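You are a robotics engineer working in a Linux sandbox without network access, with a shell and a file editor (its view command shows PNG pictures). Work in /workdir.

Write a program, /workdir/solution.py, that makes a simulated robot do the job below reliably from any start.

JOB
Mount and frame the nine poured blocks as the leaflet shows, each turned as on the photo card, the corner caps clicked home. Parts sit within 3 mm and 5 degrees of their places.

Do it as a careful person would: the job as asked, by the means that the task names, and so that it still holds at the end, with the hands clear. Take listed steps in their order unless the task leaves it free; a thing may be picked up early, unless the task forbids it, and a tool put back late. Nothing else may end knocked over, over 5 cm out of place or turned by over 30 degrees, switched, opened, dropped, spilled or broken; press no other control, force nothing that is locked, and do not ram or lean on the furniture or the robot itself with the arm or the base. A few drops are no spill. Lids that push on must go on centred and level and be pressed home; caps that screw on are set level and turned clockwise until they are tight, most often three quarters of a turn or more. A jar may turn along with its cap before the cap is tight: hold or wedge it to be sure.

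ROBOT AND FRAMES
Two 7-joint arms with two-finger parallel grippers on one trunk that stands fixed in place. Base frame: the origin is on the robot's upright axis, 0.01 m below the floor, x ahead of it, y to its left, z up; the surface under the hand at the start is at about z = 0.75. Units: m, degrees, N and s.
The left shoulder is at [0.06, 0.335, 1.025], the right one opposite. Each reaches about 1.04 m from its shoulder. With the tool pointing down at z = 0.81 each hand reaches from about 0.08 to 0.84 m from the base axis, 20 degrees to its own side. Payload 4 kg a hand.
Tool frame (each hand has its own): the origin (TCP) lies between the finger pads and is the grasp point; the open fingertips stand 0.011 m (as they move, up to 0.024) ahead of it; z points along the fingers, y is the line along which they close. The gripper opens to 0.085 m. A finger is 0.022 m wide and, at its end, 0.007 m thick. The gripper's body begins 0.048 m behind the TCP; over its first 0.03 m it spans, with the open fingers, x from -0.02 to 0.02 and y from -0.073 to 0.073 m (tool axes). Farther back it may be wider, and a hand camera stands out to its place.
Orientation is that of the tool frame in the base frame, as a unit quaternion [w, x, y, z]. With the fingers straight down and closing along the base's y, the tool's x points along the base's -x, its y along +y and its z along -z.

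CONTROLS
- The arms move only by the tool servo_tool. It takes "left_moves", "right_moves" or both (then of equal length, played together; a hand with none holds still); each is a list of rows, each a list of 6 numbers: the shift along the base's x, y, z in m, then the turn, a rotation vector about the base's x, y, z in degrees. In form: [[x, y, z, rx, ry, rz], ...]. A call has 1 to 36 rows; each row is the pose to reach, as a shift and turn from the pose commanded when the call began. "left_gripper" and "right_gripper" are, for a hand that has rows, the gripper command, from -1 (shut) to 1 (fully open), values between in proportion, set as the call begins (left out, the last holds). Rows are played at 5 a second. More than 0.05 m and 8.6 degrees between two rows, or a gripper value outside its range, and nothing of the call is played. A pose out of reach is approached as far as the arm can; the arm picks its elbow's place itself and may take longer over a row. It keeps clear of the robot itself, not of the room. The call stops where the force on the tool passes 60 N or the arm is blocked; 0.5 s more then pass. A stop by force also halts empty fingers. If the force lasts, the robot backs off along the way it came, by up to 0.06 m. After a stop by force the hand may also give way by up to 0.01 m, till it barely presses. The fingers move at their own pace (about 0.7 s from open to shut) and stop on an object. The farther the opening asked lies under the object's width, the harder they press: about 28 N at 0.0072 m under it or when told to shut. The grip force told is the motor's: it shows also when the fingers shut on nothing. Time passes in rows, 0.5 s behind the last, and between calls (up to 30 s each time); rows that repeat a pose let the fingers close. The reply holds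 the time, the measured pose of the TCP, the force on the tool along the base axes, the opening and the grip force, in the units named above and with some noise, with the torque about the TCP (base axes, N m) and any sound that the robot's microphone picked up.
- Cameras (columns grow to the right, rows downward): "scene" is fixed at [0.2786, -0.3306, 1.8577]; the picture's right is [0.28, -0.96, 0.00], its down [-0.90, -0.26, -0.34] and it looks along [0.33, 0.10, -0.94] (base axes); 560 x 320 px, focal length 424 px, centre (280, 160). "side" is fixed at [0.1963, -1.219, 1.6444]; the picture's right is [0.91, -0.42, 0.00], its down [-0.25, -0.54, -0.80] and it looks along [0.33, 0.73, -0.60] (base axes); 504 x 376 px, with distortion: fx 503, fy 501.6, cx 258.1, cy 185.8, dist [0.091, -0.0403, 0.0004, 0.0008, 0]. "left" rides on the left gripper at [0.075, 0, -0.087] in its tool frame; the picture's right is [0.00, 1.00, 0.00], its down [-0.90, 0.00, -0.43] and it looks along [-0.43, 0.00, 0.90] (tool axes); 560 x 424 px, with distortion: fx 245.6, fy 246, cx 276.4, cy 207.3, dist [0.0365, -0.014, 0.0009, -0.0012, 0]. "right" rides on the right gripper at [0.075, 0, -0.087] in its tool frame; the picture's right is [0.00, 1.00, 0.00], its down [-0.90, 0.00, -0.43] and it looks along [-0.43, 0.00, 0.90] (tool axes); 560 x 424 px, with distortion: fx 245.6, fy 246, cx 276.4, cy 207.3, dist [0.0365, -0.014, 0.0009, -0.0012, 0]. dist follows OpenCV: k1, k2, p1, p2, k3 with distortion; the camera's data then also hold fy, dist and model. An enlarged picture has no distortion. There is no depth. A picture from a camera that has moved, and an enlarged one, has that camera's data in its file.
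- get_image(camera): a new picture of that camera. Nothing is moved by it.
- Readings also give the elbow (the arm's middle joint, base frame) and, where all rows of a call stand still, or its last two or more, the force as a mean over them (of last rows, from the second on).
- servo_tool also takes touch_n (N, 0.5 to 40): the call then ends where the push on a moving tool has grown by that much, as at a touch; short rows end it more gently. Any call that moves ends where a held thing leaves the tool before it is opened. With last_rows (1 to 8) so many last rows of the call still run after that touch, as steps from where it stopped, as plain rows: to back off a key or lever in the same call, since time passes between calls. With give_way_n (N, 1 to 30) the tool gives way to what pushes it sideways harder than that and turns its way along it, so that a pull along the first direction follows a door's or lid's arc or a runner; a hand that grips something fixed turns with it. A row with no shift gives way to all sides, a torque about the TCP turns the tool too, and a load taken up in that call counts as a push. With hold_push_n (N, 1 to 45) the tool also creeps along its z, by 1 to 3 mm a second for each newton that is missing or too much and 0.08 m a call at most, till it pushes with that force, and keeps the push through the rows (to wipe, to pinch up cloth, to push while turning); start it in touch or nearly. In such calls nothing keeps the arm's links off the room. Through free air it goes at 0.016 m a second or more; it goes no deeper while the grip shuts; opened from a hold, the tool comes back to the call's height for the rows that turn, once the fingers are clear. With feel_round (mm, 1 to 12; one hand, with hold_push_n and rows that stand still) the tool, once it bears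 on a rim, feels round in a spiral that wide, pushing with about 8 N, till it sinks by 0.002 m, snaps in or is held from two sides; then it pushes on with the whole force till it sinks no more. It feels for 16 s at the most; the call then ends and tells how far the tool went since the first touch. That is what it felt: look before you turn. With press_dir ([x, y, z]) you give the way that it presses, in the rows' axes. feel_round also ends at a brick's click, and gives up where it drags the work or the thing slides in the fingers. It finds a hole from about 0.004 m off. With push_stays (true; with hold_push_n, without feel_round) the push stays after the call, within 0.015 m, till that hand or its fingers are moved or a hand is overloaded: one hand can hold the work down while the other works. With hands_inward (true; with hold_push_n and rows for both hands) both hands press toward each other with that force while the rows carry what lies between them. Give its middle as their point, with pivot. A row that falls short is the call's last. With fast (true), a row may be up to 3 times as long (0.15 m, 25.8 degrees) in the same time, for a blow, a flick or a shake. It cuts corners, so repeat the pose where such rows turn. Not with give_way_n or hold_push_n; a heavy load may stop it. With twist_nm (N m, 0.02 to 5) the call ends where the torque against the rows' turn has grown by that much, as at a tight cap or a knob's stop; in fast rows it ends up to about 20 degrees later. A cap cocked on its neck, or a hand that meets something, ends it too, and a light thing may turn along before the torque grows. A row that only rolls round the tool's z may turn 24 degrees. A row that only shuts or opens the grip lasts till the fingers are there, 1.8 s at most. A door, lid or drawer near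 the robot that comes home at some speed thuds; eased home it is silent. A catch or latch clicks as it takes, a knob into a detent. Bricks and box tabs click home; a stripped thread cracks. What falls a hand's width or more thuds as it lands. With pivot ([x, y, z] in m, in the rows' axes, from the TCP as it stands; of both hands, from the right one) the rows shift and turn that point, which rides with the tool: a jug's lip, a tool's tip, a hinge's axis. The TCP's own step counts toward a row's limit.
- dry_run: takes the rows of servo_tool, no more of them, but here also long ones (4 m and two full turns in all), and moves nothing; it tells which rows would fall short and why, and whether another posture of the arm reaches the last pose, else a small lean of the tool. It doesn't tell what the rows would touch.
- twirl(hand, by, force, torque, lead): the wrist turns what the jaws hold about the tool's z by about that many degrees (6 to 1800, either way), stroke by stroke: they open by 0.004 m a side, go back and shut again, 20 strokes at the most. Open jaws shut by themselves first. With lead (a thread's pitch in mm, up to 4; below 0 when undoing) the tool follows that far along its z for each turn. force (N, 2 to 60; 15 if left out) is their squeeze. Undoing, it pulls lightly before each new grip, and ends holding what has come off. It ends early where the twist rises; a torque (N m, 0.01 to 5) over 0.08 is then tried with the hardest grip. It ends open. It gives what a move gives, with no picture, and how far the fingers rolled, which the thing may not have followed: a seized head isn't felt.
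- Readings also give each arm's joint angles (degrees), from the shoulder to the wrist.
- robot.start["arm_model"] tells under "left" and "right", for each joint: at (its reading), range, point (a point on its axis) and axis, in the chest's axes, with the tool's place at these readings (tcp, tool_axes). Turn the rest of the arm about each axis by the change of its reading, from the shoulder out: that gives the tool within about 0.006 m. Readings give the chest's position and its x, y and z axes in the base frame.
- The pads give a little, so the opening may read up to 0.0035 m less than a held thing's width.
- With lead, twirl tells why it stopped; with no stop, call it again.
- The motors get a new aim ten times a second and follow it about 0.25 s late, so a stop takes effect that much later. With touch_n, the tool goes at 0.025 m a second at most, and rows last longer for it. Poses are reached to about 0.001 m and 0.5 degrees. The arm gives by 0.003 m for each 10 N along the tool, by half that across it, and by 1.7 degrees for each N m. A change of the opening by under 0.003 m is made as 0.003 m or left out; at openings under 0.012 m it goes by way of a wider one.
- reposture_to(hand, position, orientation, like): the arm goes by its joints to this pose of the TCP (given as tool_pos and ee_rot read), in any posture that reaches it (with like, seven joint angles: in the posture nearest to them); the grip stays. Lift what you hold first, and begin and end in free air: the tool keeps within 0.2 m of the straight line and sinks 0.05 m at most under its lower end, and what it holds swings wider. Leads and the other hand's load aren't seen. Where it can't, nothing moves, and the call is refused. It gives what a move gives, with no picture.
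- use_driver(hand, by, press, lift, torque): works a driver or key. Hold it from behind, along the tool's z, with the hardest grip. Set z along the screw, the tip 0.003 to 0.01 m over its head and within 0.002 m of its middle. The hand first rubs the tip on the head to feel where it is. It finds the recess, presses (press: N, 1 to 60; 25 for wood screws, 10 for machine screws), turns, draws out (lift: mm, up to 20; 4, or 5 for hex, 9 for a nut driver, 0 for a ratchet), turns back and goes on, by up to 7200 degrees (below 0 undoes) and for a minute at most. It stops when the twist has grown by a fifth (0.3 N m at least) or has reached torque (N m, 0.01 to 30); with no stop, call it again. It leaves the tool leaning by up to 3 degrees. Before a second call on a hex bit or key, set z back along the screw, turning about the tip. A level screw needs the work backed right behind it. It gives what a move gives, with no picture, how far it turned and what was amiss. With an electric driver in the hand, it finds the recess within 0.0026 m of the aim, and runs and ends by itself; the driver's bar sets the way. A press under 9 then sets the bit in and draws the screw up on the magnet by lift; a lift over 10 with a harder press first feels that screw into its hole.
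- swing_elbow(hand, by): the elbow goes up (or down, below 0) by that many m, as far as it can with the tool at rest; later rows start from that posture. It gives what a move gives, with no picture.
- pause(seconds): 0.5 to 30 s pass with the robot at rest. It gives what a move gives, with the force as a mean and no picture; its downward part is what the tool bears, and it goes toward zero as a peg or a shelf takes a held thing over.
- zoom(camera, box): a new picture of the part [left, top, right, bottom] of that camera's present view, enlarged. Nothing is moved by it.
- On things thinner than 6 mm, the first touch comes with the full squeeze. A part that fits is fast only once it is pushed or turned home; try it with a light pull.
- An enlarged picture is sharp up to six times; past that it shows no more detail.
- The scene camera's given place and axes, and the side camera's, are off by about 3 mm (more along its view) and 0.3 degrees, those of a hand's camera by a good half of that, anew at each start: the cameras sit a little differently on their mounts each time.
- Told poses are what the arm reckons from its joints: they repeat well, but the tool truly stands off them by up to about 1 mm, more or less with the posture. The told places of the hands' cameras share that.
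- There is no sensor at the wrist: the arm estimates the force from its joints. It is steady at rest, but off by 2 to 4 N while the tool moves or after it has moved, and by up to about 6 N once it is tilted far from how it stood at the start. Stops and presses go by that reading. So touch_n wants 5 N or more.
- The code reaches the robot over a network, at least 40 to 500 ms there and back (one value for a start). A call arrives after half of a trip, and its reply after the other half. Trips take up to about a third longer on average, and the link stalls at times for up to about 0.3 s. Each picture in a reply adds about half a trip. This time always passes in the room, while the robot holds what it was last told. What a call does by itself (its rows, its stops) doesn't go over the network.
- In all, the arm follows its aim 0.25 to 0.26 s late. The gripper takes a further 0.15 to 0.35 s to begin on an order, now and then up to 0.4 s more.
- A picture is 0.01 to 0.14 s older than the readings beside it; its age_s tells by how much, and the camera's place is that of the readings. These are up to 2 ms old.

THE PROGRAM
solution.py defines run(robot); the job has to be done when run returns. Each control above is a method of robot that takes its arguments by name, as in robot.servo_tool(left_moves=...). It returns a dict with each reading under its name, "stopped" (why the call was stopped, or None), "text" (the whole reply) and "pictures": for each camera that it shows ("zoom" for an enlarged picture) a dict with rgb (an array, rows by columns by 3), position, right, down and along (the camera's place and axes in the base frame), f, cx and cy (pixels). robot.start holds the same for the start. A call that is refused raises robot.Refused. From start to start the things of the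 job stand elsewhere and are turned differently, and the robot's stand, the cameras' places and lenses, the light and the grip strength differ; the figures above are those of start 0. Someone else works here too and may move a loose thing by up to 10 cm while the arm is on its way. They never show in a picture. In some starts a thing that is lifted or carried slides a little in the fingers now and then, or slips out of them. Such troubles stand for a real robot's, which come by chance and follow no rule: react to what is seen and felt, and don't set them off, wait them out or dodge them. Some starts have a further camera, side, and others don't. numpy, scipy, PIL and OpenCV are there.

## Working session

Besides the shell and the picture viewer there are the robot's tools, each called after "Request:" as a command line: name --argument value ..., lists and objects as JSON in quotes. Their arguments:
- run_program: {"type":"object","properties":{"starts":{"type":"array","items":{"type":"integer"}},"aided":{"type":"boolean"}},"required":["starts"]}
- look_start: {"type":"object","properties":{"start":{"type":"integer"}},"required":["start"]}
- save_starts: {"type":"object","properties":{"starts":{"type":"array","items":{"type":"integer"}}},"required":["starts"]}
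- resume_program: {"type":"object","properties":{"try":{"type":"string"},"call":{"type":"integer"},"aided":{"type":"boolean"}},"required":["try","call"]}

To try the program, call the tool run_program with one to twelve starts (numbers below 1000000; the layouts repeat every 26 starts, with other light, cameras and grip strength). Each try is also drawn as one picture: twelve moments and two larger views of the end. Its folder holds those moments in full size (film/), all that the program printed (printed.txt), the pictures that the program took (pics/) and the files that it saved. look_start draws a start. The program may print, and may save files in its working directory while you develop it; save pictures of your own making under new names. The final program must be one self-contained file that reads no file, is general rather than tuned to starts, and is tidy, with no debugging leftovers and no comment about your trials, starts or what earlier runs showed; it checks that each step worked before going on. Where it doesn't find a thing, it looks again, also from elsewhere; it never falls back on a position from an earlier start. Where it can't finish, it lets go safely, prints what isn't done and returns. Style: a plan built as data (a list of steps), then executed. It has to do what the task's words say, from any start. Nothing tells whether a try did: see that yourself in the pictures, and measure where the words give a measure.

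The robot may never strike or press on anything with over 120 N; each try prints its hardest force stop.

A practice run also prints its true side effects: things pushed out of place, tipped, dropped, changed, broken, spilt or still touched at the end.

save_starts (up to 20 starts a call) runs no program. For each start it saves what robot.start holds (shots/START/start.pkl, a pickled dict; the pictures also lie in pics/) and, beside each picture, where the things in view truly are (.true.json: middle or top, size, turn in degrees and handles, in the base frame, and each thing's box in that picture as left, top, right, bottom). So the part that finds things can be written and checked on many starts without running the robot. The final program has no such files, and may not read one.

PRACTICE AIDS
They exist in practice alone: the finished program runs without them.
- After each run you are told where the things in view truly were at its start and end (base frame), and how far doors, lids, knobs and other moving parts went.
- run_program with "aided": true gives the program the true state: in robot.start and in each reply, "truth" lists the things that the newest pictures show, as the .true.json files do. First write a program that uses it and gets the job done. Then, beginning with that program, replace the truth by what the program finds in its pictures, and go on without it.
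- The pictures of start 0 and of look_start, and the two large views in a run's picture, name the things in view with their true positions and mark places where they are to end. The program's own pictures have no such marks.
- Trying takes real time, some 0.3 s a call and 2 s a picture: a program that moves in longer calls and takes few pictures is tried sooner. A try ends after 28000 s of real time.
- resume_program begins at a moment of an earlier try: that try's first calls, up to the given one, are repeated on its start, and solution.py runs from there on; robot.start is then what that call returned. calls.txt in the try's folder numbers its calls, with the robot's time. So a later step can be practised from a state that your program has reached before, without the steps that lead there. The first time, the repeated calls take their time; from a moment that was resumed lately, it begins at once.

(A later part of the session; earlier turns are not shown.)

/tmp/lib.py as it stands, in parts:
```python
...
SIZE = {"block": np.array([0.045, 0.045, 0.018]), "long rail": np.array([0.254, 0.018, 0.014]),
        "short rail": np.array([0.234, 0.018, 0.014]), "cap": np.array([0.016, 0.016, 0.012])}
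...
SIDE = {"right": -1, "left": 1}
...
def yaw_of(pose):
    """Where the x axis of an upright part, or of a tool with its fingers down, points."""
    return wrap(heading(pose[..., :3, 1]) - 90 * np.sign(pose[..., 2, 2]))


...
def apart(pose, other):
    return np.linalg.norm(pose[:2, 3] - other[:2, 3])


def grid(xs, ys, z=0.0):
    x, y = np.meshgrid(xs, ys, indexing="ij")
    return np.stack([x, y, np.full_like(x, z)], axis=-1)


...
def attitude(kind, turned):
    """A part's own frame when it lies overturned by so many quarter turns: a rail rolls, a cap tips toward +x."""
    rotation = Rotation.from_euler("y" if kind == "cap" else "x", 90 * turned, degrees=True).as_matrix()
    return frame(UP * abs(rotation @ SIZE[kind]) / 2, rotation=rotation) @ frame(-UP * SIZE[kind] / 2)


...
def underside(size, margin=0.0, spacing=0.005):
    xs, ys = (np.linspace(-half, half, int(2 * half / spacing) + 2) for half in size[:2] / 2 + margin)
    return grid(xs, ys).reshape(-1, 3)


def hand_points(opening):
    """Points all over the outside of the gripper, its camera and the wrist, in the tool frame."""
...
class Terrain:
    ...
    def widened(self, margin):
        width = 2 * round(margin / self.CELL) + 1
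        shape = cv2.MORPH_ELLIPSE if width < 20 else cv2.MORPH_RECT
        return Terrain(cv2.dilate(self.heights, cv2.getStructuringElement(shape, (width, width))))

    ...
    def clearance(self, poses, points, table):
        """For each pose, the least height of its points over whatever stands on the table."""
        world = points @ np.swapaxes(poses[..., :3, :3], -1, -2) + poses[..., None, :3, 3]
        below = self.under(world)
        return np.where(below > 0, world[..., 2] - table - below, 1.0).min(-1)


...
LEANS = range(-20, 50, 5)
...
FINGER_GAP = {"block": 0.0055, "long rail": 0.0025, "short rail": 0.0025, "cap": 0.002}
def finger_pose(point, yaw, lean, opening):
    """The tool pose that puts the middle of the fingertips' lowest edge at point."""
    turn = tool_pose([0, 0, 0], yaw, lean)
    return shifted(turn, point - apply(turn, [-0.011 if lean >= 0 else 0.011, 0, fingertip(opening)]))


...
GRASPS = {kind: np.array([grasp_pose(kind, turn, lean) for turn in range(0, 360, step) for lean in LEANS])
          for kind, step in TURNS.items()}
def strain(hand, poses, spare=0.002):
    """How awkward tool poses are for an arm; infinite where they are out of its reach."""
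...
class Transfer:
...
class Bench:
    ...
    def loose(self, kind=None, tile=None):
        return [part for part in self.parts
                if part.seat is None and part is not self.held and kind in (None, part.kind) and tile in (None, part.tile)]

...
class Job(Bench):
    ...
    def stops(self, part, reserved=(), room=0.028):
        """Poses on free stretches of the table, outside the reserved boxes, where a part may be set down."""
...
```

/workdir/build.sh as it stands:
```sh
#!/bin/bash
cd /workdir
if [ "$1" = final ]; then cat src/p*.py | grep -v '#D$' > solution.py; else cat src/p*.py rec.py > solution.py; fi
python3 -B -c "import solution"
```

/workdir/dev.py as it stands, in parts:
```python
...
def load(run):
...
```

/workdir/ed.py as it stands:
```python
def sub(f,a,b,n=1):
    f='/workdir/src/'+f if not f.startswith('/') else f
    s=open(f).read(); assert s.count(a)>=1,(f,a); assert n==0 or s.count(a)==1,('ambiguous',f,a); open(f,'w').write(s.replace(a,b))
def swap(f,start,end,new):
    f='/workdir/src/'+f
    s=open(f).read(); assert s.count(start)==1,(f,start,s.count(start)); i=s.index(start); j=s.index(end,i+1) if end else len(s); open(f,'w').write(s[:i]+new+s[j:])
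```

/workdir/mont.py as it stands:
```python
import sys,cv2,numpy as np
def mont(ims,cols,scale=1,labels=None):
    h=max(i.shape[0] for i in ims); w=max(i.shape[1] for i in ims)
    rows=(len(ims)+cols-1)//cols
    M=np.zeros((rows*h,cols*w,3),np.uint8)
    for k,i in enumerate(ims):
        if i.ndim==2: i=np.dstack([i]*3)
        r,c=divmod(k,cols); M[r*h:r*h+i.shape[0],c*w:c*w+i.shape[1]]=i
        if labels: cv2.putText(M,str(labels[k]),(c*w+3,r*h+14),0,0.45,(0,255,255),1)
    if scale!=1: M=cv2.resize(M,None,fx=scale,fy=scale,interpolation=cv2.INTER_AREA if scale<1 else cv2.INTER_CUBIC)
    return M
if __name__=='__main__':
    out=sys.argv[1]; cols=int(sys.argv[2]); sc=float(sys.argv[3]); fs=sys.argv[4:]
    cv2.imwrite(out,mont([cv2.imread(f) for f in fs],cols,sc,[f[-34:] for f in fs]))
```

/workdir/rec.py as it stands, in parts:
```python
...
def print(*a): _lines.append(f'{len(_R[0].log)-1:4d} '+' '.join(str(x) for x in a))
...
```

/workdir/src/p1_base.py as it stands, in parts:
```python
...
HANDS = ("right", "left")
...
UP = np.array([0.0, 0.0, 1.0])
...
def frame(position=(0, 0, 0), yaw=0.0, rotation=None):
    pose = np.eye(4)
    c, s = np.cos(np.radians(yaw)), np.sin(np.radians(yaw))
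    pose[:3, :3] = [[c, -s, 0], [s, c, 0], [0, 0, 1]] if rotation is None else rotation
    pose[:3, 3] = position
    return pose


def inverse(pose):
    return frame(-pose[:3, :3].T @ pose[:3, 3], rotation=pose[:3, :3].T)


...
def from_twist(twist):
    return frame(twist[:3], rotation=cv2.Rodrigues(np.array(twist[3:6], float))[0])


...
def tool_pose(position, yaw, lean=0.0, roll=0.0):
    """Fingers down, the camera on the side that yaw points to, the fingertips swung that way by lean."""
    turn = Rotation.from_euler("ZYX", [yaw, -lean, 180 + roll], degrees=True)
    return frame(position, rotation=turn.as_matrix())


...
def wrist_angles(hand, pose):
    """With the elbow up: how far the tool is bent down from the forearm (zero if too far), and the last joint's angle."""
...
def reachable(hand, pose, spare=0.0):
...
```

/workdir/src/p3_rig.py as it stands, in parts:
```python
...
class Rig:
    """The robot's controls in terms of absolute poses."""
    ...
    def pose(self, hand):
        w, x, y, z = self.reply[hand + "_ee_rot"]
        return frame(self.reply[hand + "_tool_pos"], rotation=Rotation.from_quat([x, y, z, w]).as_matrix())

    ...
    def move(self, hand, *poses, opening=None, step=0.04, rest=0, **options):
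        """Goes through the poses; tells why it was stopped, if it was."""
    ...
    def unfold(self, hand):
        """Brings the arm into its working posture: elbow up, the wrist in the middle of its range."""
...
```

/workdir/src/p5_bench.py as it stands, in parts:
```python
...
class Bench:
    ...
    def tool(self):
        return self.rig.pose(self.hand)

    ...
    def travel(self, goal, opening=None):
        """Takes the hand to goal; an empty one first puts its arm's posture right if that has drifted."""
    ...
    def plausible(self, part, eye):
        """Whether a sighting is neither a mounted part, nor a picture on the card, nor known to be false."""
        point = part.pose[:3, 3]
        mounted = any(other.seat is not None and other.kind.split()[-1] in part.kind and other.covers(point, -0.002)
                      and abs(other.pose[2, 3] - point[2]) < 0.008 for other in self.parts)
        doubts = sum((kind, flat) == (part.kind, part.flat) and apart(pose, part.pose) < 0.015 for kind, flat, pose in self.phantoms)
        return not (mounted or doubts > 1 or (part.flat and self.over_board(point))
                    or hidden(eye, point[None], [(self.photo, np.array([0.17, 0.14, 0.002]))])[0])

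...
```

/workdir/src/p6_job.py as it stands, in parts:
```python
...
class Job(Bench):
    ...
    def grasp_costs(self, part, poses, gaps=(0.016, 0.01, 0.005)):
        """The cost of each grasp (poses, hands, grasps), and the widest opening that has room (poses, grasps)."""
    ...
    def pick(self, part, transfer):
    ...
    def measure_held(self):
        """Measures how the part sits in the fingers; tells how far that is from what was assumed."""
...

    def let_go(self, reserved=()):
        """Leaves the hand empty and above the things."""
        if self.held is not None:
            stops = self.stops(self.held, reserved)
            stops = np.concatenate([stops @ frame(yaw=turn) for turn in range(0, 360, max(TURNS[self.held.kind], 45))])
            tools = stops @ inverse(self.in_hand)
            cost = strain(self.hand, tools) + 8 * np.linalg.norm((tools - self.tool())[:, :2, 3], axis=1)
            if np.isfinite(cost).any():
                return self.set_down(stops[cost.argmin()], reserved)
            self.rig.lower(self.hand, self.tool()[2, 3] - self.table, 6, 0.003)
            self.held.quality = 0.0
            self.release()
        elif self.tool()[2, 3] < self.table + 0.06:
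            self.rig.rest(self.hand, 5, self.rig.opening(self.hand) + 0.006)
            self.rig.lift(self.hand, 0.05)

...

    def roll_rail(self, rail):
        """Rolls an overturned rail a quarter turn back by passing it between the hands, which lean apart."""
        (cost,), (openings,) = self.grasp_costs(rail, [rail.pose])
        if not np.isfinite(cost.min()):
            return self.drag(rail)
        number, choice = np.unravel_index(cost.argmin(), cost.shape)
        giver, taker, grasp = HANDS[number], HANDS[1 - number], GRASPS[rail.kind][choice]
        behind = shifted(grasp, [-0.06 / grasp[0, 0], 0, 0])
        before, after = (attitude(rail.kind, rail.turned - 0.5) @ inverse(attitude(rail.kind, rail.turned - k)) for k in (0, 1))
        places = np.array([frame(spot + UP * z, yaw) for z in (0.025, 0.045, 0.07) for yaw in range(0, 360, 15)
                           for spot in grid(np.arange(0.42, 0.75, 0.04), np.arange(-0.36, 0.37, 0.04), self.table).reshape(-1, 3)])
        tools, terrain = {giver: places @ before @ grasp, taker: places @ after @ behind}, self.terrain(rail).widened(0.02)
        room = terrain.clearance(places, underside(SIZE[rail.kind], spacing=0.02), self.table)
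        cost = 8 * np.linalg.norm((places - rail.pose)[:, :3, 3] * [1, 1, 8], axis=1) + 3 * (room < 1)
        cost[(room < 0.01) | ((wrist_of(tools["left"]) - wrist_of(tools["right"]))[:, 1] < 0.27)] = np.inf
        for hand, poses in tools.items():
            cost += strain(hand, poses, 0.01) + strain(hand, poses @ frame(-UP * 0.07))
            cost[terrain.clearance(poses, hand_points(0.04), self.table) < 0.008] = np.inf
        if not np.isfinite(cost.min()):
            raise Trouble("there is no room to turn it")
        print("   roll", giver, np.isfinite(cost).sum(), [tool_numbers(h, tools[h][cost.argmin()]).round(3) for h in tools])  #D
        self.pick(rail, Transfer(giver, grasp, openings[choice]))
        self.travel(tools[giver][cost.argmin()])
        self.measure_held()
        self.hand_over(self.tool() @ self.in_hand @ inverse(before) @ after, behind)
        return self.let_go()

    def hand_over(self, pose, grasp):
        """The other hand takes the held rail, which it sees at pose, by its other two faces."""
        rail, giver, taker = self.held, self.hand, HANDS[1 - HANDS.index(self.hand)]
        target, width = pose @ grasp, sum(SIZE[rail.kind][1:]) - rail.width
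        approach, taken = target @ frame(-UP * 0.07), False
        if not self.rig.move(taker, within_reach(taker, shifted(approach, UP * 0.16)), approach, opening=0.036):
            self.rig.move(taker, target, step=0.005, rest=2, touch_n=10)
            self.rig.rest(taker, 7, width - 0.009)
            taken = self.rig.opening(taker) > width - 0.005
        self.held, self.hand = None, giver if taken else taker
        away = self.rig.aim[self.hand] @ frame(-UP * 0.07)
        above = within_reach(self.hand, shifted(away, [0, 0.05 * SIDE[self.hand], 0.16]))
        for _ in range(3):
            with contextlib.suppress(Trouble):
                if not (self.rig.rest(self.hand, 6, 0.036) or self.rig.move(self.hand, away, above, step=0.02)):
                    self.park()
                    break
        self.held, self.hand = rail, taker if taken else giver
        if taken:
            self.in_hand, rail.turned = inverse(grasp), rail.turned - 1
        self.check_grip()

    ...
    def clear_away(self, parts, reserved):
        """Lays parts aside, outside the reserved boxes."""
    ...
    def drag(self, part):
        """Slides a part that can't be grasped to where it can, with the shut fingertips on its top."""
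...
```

```bash
cd /workdir && sed -n 291,560p src/p6_job.py
```

```text
                break
        if rail:
            stopped = self.rig.lower(self.hand, 0.009, 7)
            self.check_grip()
            return self.measure_held() < 0.004 and not stopped
        return True

    def height_over(self, goal):
        return (self.tool() @ self.in_hand - goal)[2, 3]

    def sink(self, goal, sway=0.0):
        """Lowers the held part till it bears on something, circling by sway to get it past an edge."""
        start, depth = self.rig.aim[self.hand], max(self.height_over(goal), 0) + 0.005
        if sway:
            circles = [shifted(start, sway * frame(yaw=45 * row)[:3, 0] - UP * min(0.0004 * row, depth - 0.002))
                       for row in range(20)]
            self.rig.play(self.hand, circles + [at_height(start, circles[-1][2, 3])], touch_n=20)
            self.rig.rest(self.hand)
        else:
            self.rig.lower(self.hand, depth, 7)
        self.check_grip()
        print("   down", sway, round(self.height_over(goal) * 1000, 1), self.rig.force(self.hand))  #D
        return self.height_over(goal) < SEATED[self.held.kind]

    def insert(self, seat):
        """Puts the held part into its seat; tells whether it went in."""
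        kind, hand = self.held.kind, self.hand
        self.hover(seat)
        goal = self.board @ seat
        target = goal @ inverse(self.in_hand)
        room = self.terrain().clearance(target, hand_points(SIZE[kind][1] + 0.003), self.table)
        if not reachable(hand, target, -0.006) or room < -0.001:
            raise Trouble("it sits badly in the fingers")
        self.rig.move(hand, shifted(target, UP * (HOVER[kind] - seat[2, 3])), step=0.012)
        self.check_grip()
        if self.engage(goal):
            if kind == "short rail":    # outward against its pins, clear of the long rails' shoulders
                self.rig.move(hand, shifted(self.rig.aim[hand], 0.0017 * unit(self.board[:3, :2] @ seat[:2, 3])), rest=2)
            if self.sink(goal) or self.sink(goal, 0.0016):
                return True
            self.measure_held()
            if self.sink(goal):
                return True
        self.rig.glide(hand, shifted(target, UP * (ENTRY[kind] + 0.012)), step=0.004)
        self.check_grip()
        return False

    def sits(self, part, seat):
        """Whether a look shows the part in its seat."""
        if part.kind == "short rail":
            self.set_board(self.fit_board([self.rig.view(self.hand)], self.board, STILL, (0.003, 0.0015)).pose)
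        goal = self.board @ seat
        fit = self.measure(part, goal, STILL, [0.003, 0.003, 0.003, 3, 3, 2])
        error = part.corners(pose=fit.pose) - part.corners(pose=goal)
        print("   sits", round(fit.share, 2), fit.count, (to_twist(inverse(goal) @ fit.pose) * 1000).round(1))  #D
        part.pose = fit.pose
        return fit.good(0.4) and abs(error[:, :2]).max() < 0.0025 and error[:, 2].max() < SEATED[part.kind] + 0.0015

    def reach_over_board(self, pose, opening):
        """Takes the hand over a pose in the board's frame and sights the board from there."""
        self.set_board(at_height(self.board, self.level[self.hand]))
        self.travel(drawn_back(shifted(self.board @ pose, UP * 0.045)), opening)
        if not self.sight_board(pose[:3, 3] * [1, 1, 0] + UP * BOARD[2]):
            self.find_board()
            raise Trouble("the board isn't where it was")

    def easiest(self, poses, shift=(0, 0, 0)):
        """Takes the hand that is best placed for one of the tool poses and for its shift, and gives that pose."""
        moved = frame(shift) @ poses
        cost = np.array([strain(hand, poses) + strain(hand, moved) + 0.4 * (hand != self.hand) for hand in HANDS])
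        cost[:, self.fixtures.clearance(poses, hand_points(0.05), self.table) < -0.02] = np.inf
        if not np.isfinite(cost.min()):
            raise Trouble("it is out of reach")
        hand, number = np.unravel_index(cost.argmin(), cost.shape)
        self.use(HANDS[hand])
        return poses[number]

    def press_home(self, cap):
        """Presses a cap down with the shut fingertips, harder and harder, till it snaps."""
        pose = inverse(self.board) @ self.easiest(poking_poses(apply(cap.pose, UP * SIZE["cap"])))
        hand, snaps = self.hand, self.rig.snaps
        self.reach_over_board(pose, 0.0)
        pose = self.board @ pose
        self.rig.move(hand, shifted(pose, UP * 0.02), step=0.012)
        self.rig.glide(hand, shifted(pose, UP * 0.008), step=0.005, touch_n=8)
        self.rig.lower(hand, 0.013, 7)
        print("   cap top", round((self.tool() - pose)[2, 3] * 1000, 1), tool_numbers(hand, pose)[3:].round())  #D
        if not -0.003 < (self.tool() - pose)[2, 3] < 0.006:
            cap.seat, cap.quality = None, 0.0
            raise Trouble("it isn't on its pin")
        way = -UP - 0.2 * unit((pose[:3, 3] - SHOULDER[hand]) * [1, 1, 0])      # as the arm gives, this pushes straight down
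        for _ in range(16):
            stopped = self.rig.move(hand, shifted(self.rig.aim[hand], 0.003 * way), step=0.0011)
            print("      press", ((self.tool() - pose)[:3, 3] * 1000).round(1), self.rig.force(hand))  #D
            if stopped or self.rig.snaps > snaps or self.rig.force(hand)[2] > 46 or apart(self.tool(), pose) > 0.005:
                break
        self.rig.move(hand, self.tool(), shifted(self.tool(), UP * 0.04), step=0.008, rest=1)
        cap.fast = self.rig.snaps > snaps
        if not cap.fast:
            raise Trouble("it didn't click")

    # -- making room

    def clear_away(self, parts, reserved):
        """Lays parts aside, outside the reserved boxes."""
        for part in parts:
            (cost,), (openings,) = self.grasp_costs(part, [part.pose])
            hand, grasp = np.unravel_index(cost.argmin(), cost.shape)
            if np.isfinite(cost.min()):
                self.pick(part, Transfer(HANDS[hand], GRASPS[part.kind][grasp], openings[grasp]))
                self.let_go(reserved)
            else:
                part.quality = 0.0

    def drag(self, part):
        """Slides a part that can't be grasped to where it can, with the shut fingertips on its top."""
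        size, lying = SIZE[part.kind], frame([*part.pose[:2, 3], self.table], yaw_of(part.pose))
        solid = self.terrain(*self.loose())
        roomy, footprint, options = solid.widened(0.02), apply(lying, underside(size, -0.003, 0.01)), []
        for turn, length in itertools.product(range(0, 360, 15), np.arange(0.03, 0.26, 0.015)):
            shift = length * frame(yaw=turn)[:3, 0]
            swept = footprint + np.linspace(0, 1, 20)[2:, None, None] * shift
            effort = strains(part.kind, [shifted(lying, shift)], 0.015).min()
            if effort < 3 and not solid.under(swept).any() and not roomy.under(swept[-1]).any():
                in_way = [other for other in self.loose() if other is not part
                          and (other.covers(swept[4:], 0.012) or other.covers(swept[-1], 0.03))]
                options.append((effort + 20 * length + len(in_way), turn, length, shift, in_way))
        if not options:
            raise Trouble("it can't be taken")
        *_, shift, in_way = min(options)
        print("   drag", shift, [other.kind for other in in_way])  #D
        self.clear_away(in_way, [(shifted(lying, shift * k + UP * size / 2), size / 2) for k in np.linspace(0, 1, 15)])
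        pose = inverse(part.pose) @ self.easiest(poking_poses(apply(part.pose, UP * size)), shift)
        self.travel(shifted(part.pose @ pose, UP * 0.045), 0.0)
        self.confirm(part)
        self.rig.move(self.hand, shifted(part.pose @ pose, UP * 0.006), step=0.005, touch_n=8)
        self.rig.lower(self.hand, 0.013, 7)
        part.pose, part.quality = shifted(lying, shift), 0.0
        self.stroke(shift, 0.006)
        self.rig.lift(self.hand, 0.05)

    def stroke(self, shift, depth):
        """Moves the hand along the table while its aim lies that deep under what it bears on."""
        self.rig.move(self.hand, shifted(self.rig.aim[self.hand], -UP * depth), step=0.003, rest=2)
        self.rig.move(self.hand, shifted(self.rig.aim[self.hand], shift), step=0.004, rest=3, touch_n=25)
        print("   dragged", self.rig.force(self.hand))  #D
        self.rig.move(self.hand, self.tool(), step=0.003, rest=2)

    def slide_board(self, shift):
        """Slides the board along the table, by a block in its pocket or by the empty pocket."""
        inward = apply(inverse(self.board), [0, 0, 0])[0] > 0
        empty = (1 if inward else 7) in self.empty_pockets()
        if empty:
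            point = POCKETS[1 if inward else 7] + [0.017 if inward else -0.017, 0, 0.0004]
            grasps = np.array([self.board @ finger_pose(point, 180 * inward, lean, 0.02) for lean in range(0, 25, 5)])
            stroke = shift + unit(shift) * (POCKET / 2 - 0.016)
        else:
            grasps = np.concatenate([part.pose @ GRASPS["block"] for part in self.parts
                                     if part.seat is not None and part.tile in (1, 4, 7)])
            stroke = shift + unit(shift) * 0.001
        ahead = apply(shifted(self.board, shift), underside(BOARD + [0.05, 0, 0]))
        self.clear_away([part for part in self.loose() if part.covers(ahead, 0.002)],
                        [(shifted(self.board, shift + UP * BOARD / 2), BOARD / 2 + [0.025, 0, 0])])
        grasp = inverse(self.board) @ self.easiest(grasps, stroke)
        hand, opening = self.hand, 0.02 if empty else SIZE["block"][1] + 0.007
        self.reach_over_board(grasp, opening)
        self.rig.move(hand, shifted(self.board @ grasp, UP * 0.025), step=0.01)
        self.rig.move(hand, self.board @ grasp, step=0.002, rest=2, touch_n=7)
        if self.tool()[2, 3] - (self.board @ grasp)[2, 3] > 0.0015:
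            raise Trouble("the fingers met something")
        if not empty:
            self.rig.rest(hand, 7, SIZE["block"][1] - 0.009)
        before = self.tool()
        self.stroke(stroke, 0.007 if empty else 0.003)
        self.set_board(shifted(self.board, (self.tool() - before)[:3, 3] * [1, 1, 0] - stroke + shift))
        self.rig.play(hand, [shifted(self.tool(), -unit(shift) * 0.001)] * 6, opening)
        self.rig.lift(hand, 0.06)
        if not self.sight_board(grasp[:3, 3] * [1, 1, 0] + UP * BOARD[2]):
            self.find_board()

    # -- the steps

    def get_ready(self, _step):
        for hand in HANDS:
            self.rig.unfold(hand)
        self.hand = HANDS[1]
        self.use(HANDS[0])

    def look_round(self, _step):
        self.find_board()
        self.table = self.board[2, 3]
        self.level = dict.fromkeys(HANDS, self.table)
        self.find_card()
        self.survey()

    def tune_camera(self, step):
        try:
            self.calibrate_hand(step.hand)
        except Trouble:
            self.let_go()
            self.find_board()
            raise

    def measure_parts(self, _step):
        self.survey(0.02)

    def draw_board_in(self, _step):
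        """Draws the board toward the robot just as far as is needed to reach all its seats."""
        def comfortable(board, spare):
            return all(strains(step.kind, [board @ seat for seat in seatings(step.kind, step.seat)], spare).min() < 3
                       for step in make_plan() if step.kind)

        for _ in range(4):
            if comfortable(self.board, 0.008):
                return
            inward = self.board[:3, 0] * -np.sign(self.board[0, 0])
            self.slide_board(next((inward * way for way in np.arange(0.01, 0.3, 0.005)
                                   if comfortable(shifted(self.board, inward * way), 0.018)), inward * 0.1))
        raise Trouble("the board stays out of reach")

    def choose(self, step):
        """The part to take next for a step, and how; those that lie askew or close by the board go first."""
        for remedy in (self.seek, self.drag, self.drag, None):
            options = [(*self.route(part, step.seat), part) for part in self.find(step.kind, step.tile)]
            cost, transfer, part = min(options, key=lambda o: o[0] + 100 * o[2].flat + 50 * apart(o[2].pose, self.board))
            print("  route", round(cost, 1), transfer.hand, tool_numbers(transfer.hand, part.pose @ transfer.grasp).round(3), round(transfer.opening, 3), "stop" if transfer.seat is None else "seat")  #D
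            if np.isfinite(cost):
                return part, transfer
            if remedy:
                remedy(part)
        raise Trouble("it can't be taken")

    def mount(self, step):
        """Brings a part to its seat, taking it anew on the way where one grasp can't do it."""
        for _ in range(8):
            if self.mounted(step.seat):
                return
            self.draw_board_in(step)
            overturned = [part for part in self.find(step.kind, step.tile) if part.turned]
            if overturned:
                (self.turn_cap if step.kind == "cap" else self.roll_rail)(overturned[0])
                continue
            part, transfer = self.choose(step)
            self.pick(part, transfer)
            if transfer.seat is None:
                self.set_down(transfer.stop)
                continue
            snaps = self.rig.snaps
            if not any(self.insert(transfer.seat) for _ in range(3)):
                raise Trouble("it doesn't go in")
            self.release()
            if part.kind != "cap" and not self.sits(part, transfer.seat):
                part.flat = False
                raise Trouble("it doesn't sit right")
            part.seat, part.fast = transfer.seat, self.rig.snaps > snaps
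            self.set_board(self.board)
        raise Trouble("no grasp brings it to its seat")

    def fit_cap(self, step):
        self.mount(step)
        if not self.mounted(step.seat).fast:
            self.press_home(self.mounted(step.seat))
```

```bash
cd /workdir && cat lg.sh replay.py ed.py; python3 - <<'E'
import pickle,numpy as np
L=pickle.load(open('runs/018_start41/rec.pkl','rb'))
for i in range(386,400):
    n,k,o=L[i]
    if n!='servo_tool': continue
    h=[x for x in k if x.endswith('moves')][0]
    print(i,h,len(k[h]),np.round(k[h][-1],3),o['stopped'],np.round(o['left_tool_pos'],3),np.round(o['right_tool_pos'],3),[ (a,b) for a,b in o.items() if 'reach' in a])
print(L[389][2]['text'][:1500])
E
```

```text
#!/bin/bash
awk -v a=$2 -v b=$3 '$1>=a && $1<=b' runs/$1/log.txt | grep -v -E "  measure|  exact|${4:-XXXX}" | cut -c1-150 | head -${5:-90}
from dev import *
import types,builtins
class Done(BaseException): pass
class Fake:
    class Refused(Exception): pass
    def __init__(s,run,upto):
        s.log=load(run); s.k=0; s.upto=upto; s.start=s.full(s.log[0][2])
    def full(s,o): o=dict(o); o['pictures']={k:fill(p) for k,p in o['pictures'].items()}; return o
    def __getattr__(s,n):
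        def f(**k):
            if s.k>=s.upto or s.k+1>=len(s.log): raise Done
            s.k+=1; m,a,o=s.log[s.k]; assert m==n,(s.k,m,n)
            if isinstance(o,str): raise s.Refused(o)
            return s.full(o)
        return f
def replay(run,upto=10**9):
    """state of the run's job just before call upto+1, as an object of the present lib"""
    cache=f'/tmp/rp_{os.path.basename(run)}_{upto}.pkl'
    if not os.path.exists(cache):
        m=types.ModuleType('old'); sys.modules['old']=m; exec(compile(open(run+'/solution.py').read(),'old','exec'),m.__dict__)
        m.print=lambda *a:None
        jobs=[]; init=m.Job.__init__
        def keep(self,r): jobs.append(self); init(self,r)
        m.Job.__init__=keep
        try: m._run(Fake(run,upto))
        except Done: pass
        j=jobs[0]; j.rig.robot=None
        for o in [j,j.rig,j.fixtures]+j.parts+([j.held] if j.held else []): o.__class__=getattr(lib,type(o).__name__)
        pickle.dump(j,open(cache,'wb'))
    j=pickle.load(open(cache,'rb')); j.rig.robot=Fake(run,10**9); j.rig.robot.k=upto
    np.set_printoptions(precision=4,suppress=True,linewidth=200,legacy='1.25')
    return j
def plot(j,but=None):
    h=j.terrain(but).heights
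    im=cv2.applyColorMap(np.uint8(np.clip(np.sqrt(h/0.3),0,1)*255),cv2.COLORMAP_TURBO)[::-1,::-1,::-1]
    return cv2.resize(im,None,fx=.5,fy=.5,interpolation=cv2.INTER_AREA)
def sub(f,a,b,n=1):
    f='/workdir/src/'+f if not f.startswith('/') else f
    s=open(f).read(); assert s.count(a)>=1,(f,a); assert n==0 or s.count(a)==1,('ambiguous',f,a); open(f,'w').write(s.replace(a,b))
def swap(f,start,end,new):
    f='/workdir/src/'+f
    s=open(f).read(); assert s.count(start)==1,(f,start,s.count(start)); i=s.index(start); j=s.index(end,i+1) if end else len(s); open(f,'w').write(s[:i]+new+s[j:])
386 left_moves 13 [-1.1300e-01  3.1000e-02  6.0000e-03  2.1300e-01  1.0091e+01 -3.6368e+01] None [0.618 0.121 0.906] [ 0.33 -0.56  1.06] []
388 left_moves 10 [ 0.074  0.091 -0.01   0.017  0.025  8.744] None [0.692 0.212 0.896] [ 0.33 -0.56  1.06] []
390 left_moves 33 [ 1.80000e-02 -1.46000e-01 -8.10000e-02  5.96000e+01  4.59200e+00
 -1.39261e+02] None [0.709 0.066 0.814] [ 0.33 -0.56  1.06] []
393 left_moves 3 [-0.001  0.001 -0.023 -0.045  0.04  -0.104] None [0.709 0.066 0.791] [ 0.33 -0.56  1.06] []
394 left_moves 8 [ 0.     0.    -0.022  0.     0.     0.   ] None [0.71  0.067 0.769] [ 0.33 -0.56  1.06] []
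395 left_moves 7 [0. 0. 0. 0. 0. 0.] None [0.71  0.067 0.769] [ 0.33 -0.56  1.06] []
396 left_moves 6 [0.   0.   0.08 0.   0.   0.  ] None [0.709 0.067 0.85 ] [ 0.33 -0.56  1.06] []
397 left_moves 36 [-1.0700e-01  1.6600e-01  0.0000e+00 -1.8270e+00 -2.9202e+01  1.3857e+02] None [0.602 0.233 0.85 ] [ 0.33 -0.56  1.06] []
398 left_moves 36 [-1.0500e-01  1.6400e-01  0.0000e+00  1.7222e+01  2.3586e+01  1.3774e+02] None [0.496 0.396 0.85 ] [ 0.33 -0.56  1.06] []
399 left_moves 6 [ 0.     0.    -0.066  0.    -0.     0.   ] None [0.496 0.396 0.784] [ 0.33 -0.56  1.06] []
taken
```

```bash
cd /workdir && python3 - <<'E'
import pickle,numpy as np
np.set_printoptions(suppress=True,linewidth=200)
L=pickle.load(open('runs/018_start41/rec.pkl','rb'))
for i in range(399,412):
    n,k,o=L[i]
    if n!='servo_tool': continue
    h=[x for x in k if x.endswith('moves')][0]
    print(i,h,len(k[h]),np.round(k[h][-1],3),o['stopped'],np.round(o['left_tool_pos'],3),np.round(o['right_tool_pos'],3),[ (a,b) for a,b in o.items() if 'reach' in a])
    if o['stopped']: print(o['text'][:1200]); 
E
./lg.sh 018_start41 385 412 | head -30
```

```text
399 left_moves 6 [ 0.     0.    -0.066  0.    -0.     0.   ] None [0.496 0.396 0.784] [ 0.33 -0.56  1.06] []
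402 right_moves 29 [  0.121   0.885  -0.231 -53.461 -27.157 122.051] None [0.496 0.396 0.784] [0.447 0.296 0.991] [('right hand out of reach, approached as far as the arm can', 'row 24 (row 24: the arm would meet the other arm; short by 0.03 m and 5.0 degrees)')]
403 right_moves 6 [0. 0. 0. 0. 0. 0.] None [0.496 0.396 0.784] [0.447 0.295 0.991] []
404 right_moves 13 [-0.051 -0.049  0.208 -0.     0.    -0.   ] None [0.496 0.396 0.784] [0.444 0.295 0.994] [('right hand out of reach, approached as far as the arm can', 'row 1 (row 1: the arm would meet the other arm; short by 0.014 m and 0.0 degrees)')]
405 right_moves 6 [0. 0. 0. 0. 0. 0.] None [0.496 0.396 0.784] [0.444 0.295 0.994] []
406 right_moves 13 [-0.049 -0.048  0.205 -0.     0.    -0.   ] None [0.496 0.396 0.784] [0.444 0.295 0.994] [('right hand out of reach, approached as far as the arm can', 'row 1 (row 1: the arm would meet the other arm; short by 0.017 m and 0.0 degrees)')]
407 right_moves 6 [0. 0. 0. 0. 0. 0.] None [0.496 0.396 0.784] [0.444 0.295 0.994] []
408 right_moves 13 [-0.049 -0.048  0.206 -0.     0.    -0.   ] None [0.496 0.396 0.784] [0.444 0.295 0.994] [('right hand out of reach, approached as far as the arm can', 'row 1 (row 1: the arm would meet the other arm; short by 0.017 m and 0.0 degrees)')]
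409 left_moves 2 [ 0.     0.     0.018 -0.    -0.    -0.   ] None [0.496 0.397 0.802] [0.445 0.295 0.994] []
410 left_moves 35 [  0.001   0.002  -0.009  -6.429 -47.815 -70.921] None [0.498 0.398 0.793] [0.444 0.295 0.994] []
 389    roll left 11 [array([  0.497,   0.397,   0.784, 134.433, -13.995,  46.781]), array([  0.503,   0.327,   0.782, 105.567, -13.995, -46.781])]
 392    confirm 2 0.9 139 [-0.8  0.9  0.  -0.6  0.3 -1.1]
 395    grip 0.018 23.3 [ 0.5  0.3 -0.7 -1.7  2.5 -3.7]
 401    held 0.83 123 [-0.2  0.2  0.1 -0.  -1.1  1.8]
 402    !! {'right hand out of reach, approached as far as the arm can': 'row 24 (row 24: the arm would meet the other arm; short by 0.03 m and 5.0 de
 404    !! {'right hand out of reach, approached as far as the arm can': 'row 1 (row 1: the arm would meet the other arm; short by 0.014 m and 0.0 deg
 406    !! {'right hand out of reach, approached as far as the arm can': 'row 1 (row 1: the arm would meet the other arm; short by 0.017 m and 0.0 deg
 408    !! {'right hand out of reach, approached as far as the arm can': 'row 1 (row 1: the arm would meet the other arm; short by 0.017 m and 0.0 deg
 412    held 0.92 134 [ 0.3 -0.  -0.2 -0.5 -1.4  0. ]
```

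```bash
cd /workdir && cat src/p1_base.py src/p3_rig.py > solution.py && cat >> solution.py <<'E'
def run(robot):
    rig=Rig(robot)
    for h in HANDS: rig.unfold(h)
    for lean,leanr,x in ((15,15,0.55),(0,25,0.55),(15,15,0.65)):
        L=tool_pose([x,0,0.9],0); L=frame([x,0,.9])@from_twist([0,0,0,np.radians(-45),0,0])@tool_pose([0,0,0],0,lean)
        print('L',reachable('left',L),wrist_angles('left',L),rig.move('left',L,opening=0.014,rest=2),rig.reply['left_joint angles'])
        for d in (0.1,0.06,0.04,-0.05):
            R=frame([x-d,0,.9])@from_twist([0,0,0,np.radians(45),0,0])@tool_pose([0,0,0],0,leanr)
            s=rig.move('right',R@frame(-UP*.1),opening=0.036)
            s=rig.move('right',R,step=0.01,rest=2)
            print(lean,leanr,d,reachable('right',R),s and rig.reply.get(s),(inverse(R)@rig.pose('right'))[:3,3].round(4),rig.reply['right_joint angles'])
            print('  back',rig.move('right',R@frame(-UP*.1),step=0.02))
E
```

```text
(no output)
```

Request:
run_program --starts '[0]' --aided true

```text
start 0: the program ran to its end; ended at 98 s after 41 calls; force stops 0; side effects: none; picture: runs/019_start0/film.png
truly, at the start (base frame, m): backing board middle [0.519, -0.177, 0.768], turned 86.0 degrees; purple poured block middle [0.61, -0.53, 0.759], turned -1.0 degrees; pink poured block middle [0.773, -0.561, 0.759], turned 131.0 degrees; red poured block middle [0.476, -0.534, 0.759], turned 49.0 degrees; blue poured block middle [0.795, -0.428, 0.759], turned -161.0 degrees; white poured block middle [0.692, -0.442, 0.759], turned 78.0 degrees; orange poured block middle [0.737, -0.143, 0.759], turned -115.0 degrees; teal poured block middle [0.567, -0.446, 0.759], turned -105.0 degrees; green poured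 block middle [0.783, -0.241, 0.759], turned 161.0 degrees; yellow poured block middle [0.434, -0.349, 0.759], turned -166.0 degrees; long frame rail middle [0.64, 0.013, 0.757], turned 176.0 degrees; short frame rail middle [0.673, 0.052, 0.757], turned -1.0 degrees; long frame rail middle [0.698, 0.101, 0.757], turned -8.0 degrees; short frame rail middle [0.801, 0.169, 0.757], turned 3.0 degrees; corner cap middle [0.568, 0.303, 0.756], turned 42.0 degrees; corner cap middle [0.767, 0.293, 0.756], turned 167.0 degrees
truly, at the end (base frame, m): backing board middle [0.519, -0.177, 0.768], turned 86.0 degrees; purple poured block middle [0.61, -0.53, 0.759], turned -1.0 degrees; pink poured block middle [0.773, -0.561, 0.759], turned 131.0 degrees; red poured block middle [0.476, -0.534, 0.759], turned 49.0 degrees; blue poured block middle [0.795, -0.428, 0.759], turned -161.0 degrees; white poured block middle [0.692, -0.442, 0.759], turned 78.0 degrees; orange poured block middle [0.737, -0.143, 0.759], turned -115.0 degrees; teal poured block middle [0.567, -0.446, 0.759], turned -105.0 degrees; green poured block middle [0.783, -0.241, 0.759], turned 161.0 degrees; yellow poured block middle [0.434, -0.349, 0.759], turned -166.0 degrees; long frame rail middle [0.64, 0.013, 0.757], turned 176.0 degrees; short frame rail middle [0.673, 0.052, 0.757], turned -1.0 degrees; long frame rail middle [0.698, 0.101, 0.757], turned -8.0 degrees; short frame rail middle [0.801, 0.169, 0.757], turned 3.0 degrees; corner cap middle [0.568, 0.303, 0.756], turned 42.0 degrees; corner cap middle [0.767, 0.293, 0.756], turned 167.0 degrees
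L False (array(1.99670703), np.float64(-51.923776029792975)) None [-9.5, 42.4, -38.5, 108.4, -63.9, 13.6, 39.3]
15 15 0.1 False None [-0.0008  0.0007  0.0008] [-0.4, 31.8, -28.9, 126.1, -112.3, 20.1, 81.1]
  back None
15 15 0.06 False None [-0.0007  0.0007  0.0007] [-8.4, 37.6, -38.1, 119.2, -99.1, 13.5, 72.1]
  back None
15 15 0.04 False None [-0.0009  0.0002  0.0001] [-12.8, 41.6, -44.7, 115.6, -83.7, 8.4, 59.2]
  back None
15 15 -0.05 False None [-0.0006  0.0003  0.0007] [-3.9, 43.8, -28.8, 98.8, -57.0, 22.0, 31.1]
  back None
L True (array(22.88420399), np.float64(-28.776657823377434)) None [-0.2, 43.7, -21.0, 92.9, -45.7, 42.8, 19.4]
0 25 0.1 False None [-0.0008  0.0001  0.0006] [13.3, 29.4, -17.8, 134.5, -150.2, 31.1, 111.6]
  back None
0 25 0.06 False None [-0.0003  0.0005  0.0006] [9.8, 31.8, -18.4, 128.0, -141.7, 27.2, 105.8]
  back None
0 25 0.04 False None [-0.0007  0.      0.0001] [8.0, 33.0, -19.5, 124.7, -137.7, 25.1, 102.8]
  back None
0 25 -0.05 False None [0.0017 0.0023 0.    ] [-2.2, 41.7, -28.6, 108.3, -112.6, 15.1, 84.1]
  back None
L False (array(12.62576611), np.float64(-34.16837777166043)) None [-0.2, 46.8, -22.4, 88.1, -50.7, 29.4, 23.2]
15 15 0.1 False None [-0.0006  0.0008  0.0008] [-7.4, 41.3, -34.9, 108.5, -68.7, 15.8, 43.3]
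  back None
15 15 0.06 False None [-0.0009  0.0009  0.0001] [-4.2, 43.0, -29.2, 100.9, -59.8, 21.1, 33.8]
  back None
15 15 0.04 False None [-0.0009  0.0001  0.0004] [-2.8, 44.2, -27.0, 96.9, -56.2, 23.6, 29.9]
  back None
15 15 -0.05 True None [-0.0005  0.0002  0.0005] [2.0, 51.3, -18.7, 76.9, -45.8, 35.1, 17.1]
  back None
```

```bash
cd /workdir && python3 - <<'E'
from ed import *
swap('p6_job.py','    def roll_rail(self, rail):','    def hand_over(self','''    def roll_rail(self, rail):
        """Rolls an overturned rail a quarter turn back by passing it between the hands, which lean apart."""
        (picking,), (openings,) = self.grasp_costs(rail, [rail.pose])
        if not np.isfinite(picking.min()):
            return self.drag(rail)
        before, after = (attitude(rail.kind, rail.turned - 0.5) @ inverse(attitude(rail.kind, rail.turned - k))
                         for k in (0, 1))
        behind = np.array([frame(yaw=turn) @ finger_pose([-0.05, 0, FINGER_GAP[rail.kind]], 0, lean, rail.width)
                           for turn in (0, 180) for lean in LEANS])
        spots = grid(np.arange(0.5, 0.77, 0.03), np.arange(-0.12, 0.13, 0.03), self.table).reshape(-1, 3)
        places = np.array([frame(spot + UP * z, yaw) for spot in spots for z in (0.03, 0.06, 0.1, 0.15) for yaw in (0, 180)])
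        terrain = self.terrain(rail).widened(0.02)

        def effort(hand, grasps):
            poses = places[:, None] @ grasps
            fine = (poses[..., 1, 2] * SIDE[hand] < 0) & (terrain.clearance(poses, hand_points(0.04), self.table) > 0.008)
            return np.where(fine, strain(hand, poses, 0.01) + strain(hand, poses @ frame(-UP * 0.07)), np.inf)

        giving = np.array([effort(hand, before @ GRASPS[rail.kind]) for hand in HANDS]) + picking[:, None]
        taking = np.array([effort(hand, after @ behind) for hand in HANDS[::-1]])
        room = terrain.clearance(places, underside(SIZE[rail.kind], spacing=0.02), self.table)
        cost = giving.min(2) + taking.min(2) + np.where(room > 0.01, 60 * places[:, 2, 3] + 3 * (room < 1), np.inf)
        if not np.isfinite(cost.min()):
            return self.clear_away([rail], near=frame([0.55, 0, 0]))
        giver, place = np.unravel_index(cost.argmin(), cost.shape)
        choice = giving[giver, place].argmin()
        print("   roll", HANDS[giver], np.isfinite(cost).sum(), places[place, :3, 3], choice, taking[giver, place].argmin())  #D
        self.pick(rail, Transfer(HANDS[giver], GRASPS[rail.kind][choice], openings[choice]))
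        self.travel(places[place] @ before @ GRASPS[rail.kind][choice])
        self.measure_held()
        self.hand_over(self.tool() @ self.in_hand @ inverse(before) @ after, behind[taking[giver, place].argmin()])
        return self.let_go()

''')
sub('p6_job.py','''    def clear_away(self, parts, reserved):''','''    def clear_away(self, parts, reserved=(), near=None):''')
sub('p6_job.py','''                self.let_go(reserved)
            else:''','''                self.let_go(reserved, near)
            else:''')
sub('p6_job.py','''    def let_go(self, reserved=()):
        """Leaves the hand empty and above the things."""''','''    def let_go(self, reserved=(), near=None):
        """Leaves the hand empty and above the things; its load goes onto the nearest free stretch of table."""''')
sub('p6_job.py','''            cost = strain(self.hand, tools) + 8 * np.linalg.norm((tools - self.tool())[:, :2, 3], axis=1)''','''            ways = tools - (self.tool() if near is None else near)
            cost = strain(self.hand, tools) + 8 * np.linalg.norm(ways[:, :2, 3], axis=1)''')
sub('p5_bench.py','mounted or doubts > 1 or','mounted or doubts > (0 if part.flat else 1) or')
E
./build.sh; cat dev.py | head -40; cat t8.py
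```

```text
import pickle,glob,json,cv2,numpy as np,os,sys,re
from mont import mont
np.set_printoptions(precision=3,suppress=True,linewidth=200)
def source(): return ''.join(open(f).read() for f in sorted(glob.glob('/workdir/src/p*.py')))
open('/tmp/lib.py','w').write(source()); sys.path.insert(0,'/tmp'); sys.dont_write_bytecode=True
import lib
from lib import *
def load(run):
    log=pickle.load(open(run+'/rec.pkl','rb'))
    files=sorted((f for f in glob.glob(run+'/pics/*.png') if not os.path.basename(f).startswith('000_')),key=lambda f:int(os.path.basename(f).split('_')[0]))
    k=0
    for n,a,o in log:
        if isinstance(o,str): continue
        for c,p in o['pictures'].items():
            if n=='start': p['file']=f'{run}/pics/000_{c}.png'
            else: p['file']=files[k] if k<len(files) else None; k+=1
    return log
def fill(p):
    p=dict(p); p['rgb']=cv2.imread(p['file'])[...,::-1].copy(); return p
def views(run):
    out=[];st=None
    for i,(n,a,o) in enumerate(load(run)):
        if isinstance(o,str): continue
        if 'left_tool_pos' in o: st=o
        if n in('zoom','get_image') and a['camera'] in HANDS:
            h=a['camera']; w,x,y,z=st[h+'_ee_rot']
            v=View(fill(list(o['pictures'].values())[0]),frame(st[h+'_tool_pos'],rotation=Rotation.from_quat([x,y,z,w]).as_matrix()),st[h+'_width'],np.eye(4))
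            v.hand=h; v.truth=o.get('truth'); v.call=i; out.append(v)
    return out
def save(ims,cols,sc=1,labels=None): cv2.imwrite('/tmp/m.png',mont([np.clip(i,0,255).astype(np.uint8)[...,::-1] if i.ndim==3 else np.clip(i,0,255).astype(np.uint8) for i in ims],cols,sc,labels))
NAMES=['purple','pink','red','blue','white','orange','teal','green','yellow']
def true_parts(truth):
    out=[]
    for t in truth or []:
        n=t['name']; k='block' if 'block' in n else n.split()[0]+' rail' if 'rail' in n else 'cap' if 'cap' in n else None
        if k: out.append(Part(k,frame(np.array(t['centre'])-UP*SIZE[k][2]/2,t['yaw']+(90 if k=='block' else 0)),NAMES.index(n.split()[0]) if k=='block' else None,t['tilt']))
    return out
def draw(v,pose,rows,col=(0,255,0),sc=1,im=None):
    im=cv2.resize(v.rgb,None,fx=sc,fy=sc,interpolation=cv2.INTER_CUBIC) if im is None else im
    P=apply(pose,rows[:,:3])
from dev import *
D=pickle.load(open('/tmp/ds.pkl','rb'))
class Stop(Exception): pass
def stop(*a): raise Stop
for run,j,V in D:
    j.pick=stop; j.drag=lambda c: print('drag')
    for cap in j.loose('cap')[:2]:
        for t,yaw in ((2,0),(1,0),(1,180)):
            cap.turned=t; cap.pose=frame(cap.pose[:3,3],yaw); print(run[-2:],cap.pose[:2,3],yaw,end='')
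            try: j.turn_cap(cap)
            except Stop: pass
            except Trouble as e: print(e)
```

```bash
cd /workdir && cat > t13.py <<'E'
from dev import *
import time
D=pickle.load(open('/tmp/ds.pkl','rb'))
class Stop(Exception): pass
def stop(*a): raise Stop
rng=np.random.default_rng(0)
for run,j,V in D[:5]:
    j.pick=stop; j.drag=lambda c: print('drag'); j.clear_away=lambda *a,**k: print('relocate')
    rail=j.loose('long rail')[0]; S=j.stops(rail)
    for k in range(6):
        rail.turned=1+k%2
        if k>1: rail.pose=S[rng.integers(len(S))]@frame(yaw=180*rng.integers(2))
        print(run[-2:],rail.pose[:2,3],round(yaw_of(rail.pose)),end=' '); t=time.time()
        try: j.roll_rail(rail)
        except Stop: pass
        except Trouble as e: print(e)
print(time.time()-t)
E
python3 t13.py | head -50
```

```text
t0 [0.64  0.012] -4    roll left 451 [0.65 0.   0.78] 4 3
t0 [0.64  0.012] -4    roll right 436 [ 0.68 -0.03  0.78] 19 17
t0 [0.45 0.5 ] -90    roll left 238 [0.65 0.   0.78] 3 3
t0 [0.4   0.475] 75    roll left 221 [ 0.68 -0.03  0.81] 4 4
t0 [0.375 0.35 ] 90    roll left 403 [0.65 0.   0.78] 3 3
t0 [ 0.325 -0.025] 75    roll right 411 [0.56 0.   0.78] 17 15
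14 [0.595 0.206] -12    roll left 344 [ 0.68  -0.06   0.808] 4 4
14 [0.595 0.206] -12    roll left 335 [ 0.68  -0.06   0.808] 4 4
14 [ 0.35  -0.475] -75    roll right 149 [ 0.71  -0.12   0.808] 19 18
14 [0.4   0.225] -90    roll right 410 [ 0.71  -0.12   0.808] 19 18
14 [0.375 0.3  ] -45    roll left 353 [ 0.65  -0.03   0.808] 3 3
14 [0.55  0.225] -180    roll left 29 [ 0.5   -0.03   0.808] 20 1
36 [0.679 0.122] 3    roll left 411 [0.62  0.12  0.763] 3 2
36 [0.679 0.122] 3    roll left 387 [0.53  0.12  0.763] 4 0
36 [0.425 0.575] -45    roll left 252 [0.62  0.12  0.763] 3 2
36 [0.425 0.325] -150    roll left 222 [0.53  0.12  0.763] 4 0
36 [ 0.4 -0.4] -75    roll right 177 [0.71  0.03  0.793] 19 18
36 [ 0.45  -0.325] 0 relocate
37 [0.614 0.237] 14    roll left 399 [0.5   0.    0.779] 2 1
37 [0.614 0.237] 14    roll left 387 [0.5   0.    0.779] 2 1
37 [0.4   0.225] -90    roll left 522 [0.5   0.    0.779] 2 1
37 [0.425 0.1  ] 135    roll right 262 [0.53  0.    0.779] 16 15
37 [ 0.475 -0.4  ] -60    roll right 267 [0.53  0.    0.779] 17 15
37 [ 0.5   -0.375] 135    roll right 258 [0.53  0.    0.779] 16 15
39 [0.729 0.227] -2    roll left 247 [0.56  0.12  0.769] 4 1
39 [0.729 0.227] -2    roll left 232 [0.53  0.12  0.769] 4 0
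39 [0.375 0.55 ] -90    roll left 270 [0.56  0.09  0.769] 3 1
39 [0.35  0.225] -90    roll left 448 [ 0.5   -0.12   0.769] 1 2
39 [0.375 0.25 ] 90    roll right 415 [0.5   0.12  0.769] 15 16
39 [0.45 0.5 ] 105    roll left 266 [0.53  0.12  0.769] 3 0
0.8457181453704834
```

Request:
resume_program --try "runs/017_start31" --call 325 --aided true

```text
start 31: the program ran to its end; ended at 884 s after 71 calls; force stops 0; side effects: none; picture: runs/020_start31/film.png
truly, at the start (base frame, m): backing board middle [0.558, 0.013, 0.756], turned 87.0 degrees; purple poured block middle [0.602, -0.176, 0.747], turned -129.0 degrees; pink poured block middle [0.619, -0.274, 0.747], turned -116.0 degrees; red poured block middle [0.759, -0.106, 0.747], turned 76.0 degrees; blue poured block middle [0.73, -0.285, 0.747], turned 31.0 degrees; white poured block middle [0.443, -0.29, 0.747], turned -117.0 degrees; orange poured block middle [0.471, -0.376, 0.747], turned -72.0 degrees; teal poured block middle [0.618, -0.408, 0.747], turned 6.0 degrees; green poured block middle [0.701, -0.198, 0.747], turned 74.0 degrees; yellow poured block middle [0.518, -0.198, 0.747], turned -63.0 degrees; long frame rail middle [0.6, 0.154, 0.745], turned -4.0 degrees; short frame rail middle [0.681, 0.201, 0.745], turned -3.0 degrees; long frame rail middle [0.788, 0.448, 0.745], turned 12.0 degrees; short frame rail middle [0.423, 0.359, 0.745], turned -80.0 degrees; corner cap middle [0.653, 0.251, 0.744], turned 152.0 degrees; corner cap middle [0.944, 0.358, 0.744], turned -127.0 degrees
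truly, at the end (base frame, m): backing board middle [0.558, 0.013, 0.756], turned 87.0 degrees; purple poured block middle [0.505, -0.046, 0.758], turned 87.0 degrees; pink poured block middle [0.508, 0.016, 0.758], turned 87.0 degrees; red poured block middle [0.511, 0.078, 0.758], turned 86.0 degrees; blue poured block middle [0.566, -0.049, 0.758], turned 87.0 degrees; white poured block middle [0.57, 0.013, 0.758], turned 87.0 degrees; orange poured block middle [0.573, 0.074, 0.758], turned 86.0 degrees; teal poured block middle [0.629, -0.054, 0.758], turned 87.0 degrees; green poured block middle [0.632, 0.009, 0.758], turned 87.0 degrees; yellow poured block middle [0.636, 0.072, 0.758], turned 87.0 degrees; long frame rail middle [0.564, -0.096, 0.76], turned -3.0 degrees; short frame rail middle [0.452, 0.019, 0.76], turned -93.0 degrees; long frame rail middle [0.576, 0.121, 0.76], turned -3.0 degrees; short frame rail middle [0.412, 0.352, 0.747], turned -76.0 degrees; corner cap middle [0.944, 0.358, 0.744], turned -127.0 degrees; corner cap middle [0.508, 0.246, 0.744], turned -16.0 degrees
  40 calibrate the left camera: the board isn't as high as it looks
  50 calibrate the left camera: the board isn't as high as it looks
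  60 calibrate the left camera: the board isn't as high as it looks
  70 calibrate the left camera: the board isn't as high as it looks
  71 Not done: calibrate the left camera; calibrate the right camera; measure where the parts lie; bring the board within reach; top left block; top middle block; top right block; middle left block; middle middle block; middle right block; bottom left block; bottom middle block; bottom right block; left rail; right rail; top rail; bottom rail; top left cap; top right cap; bottom left cap; bottom right cap
```

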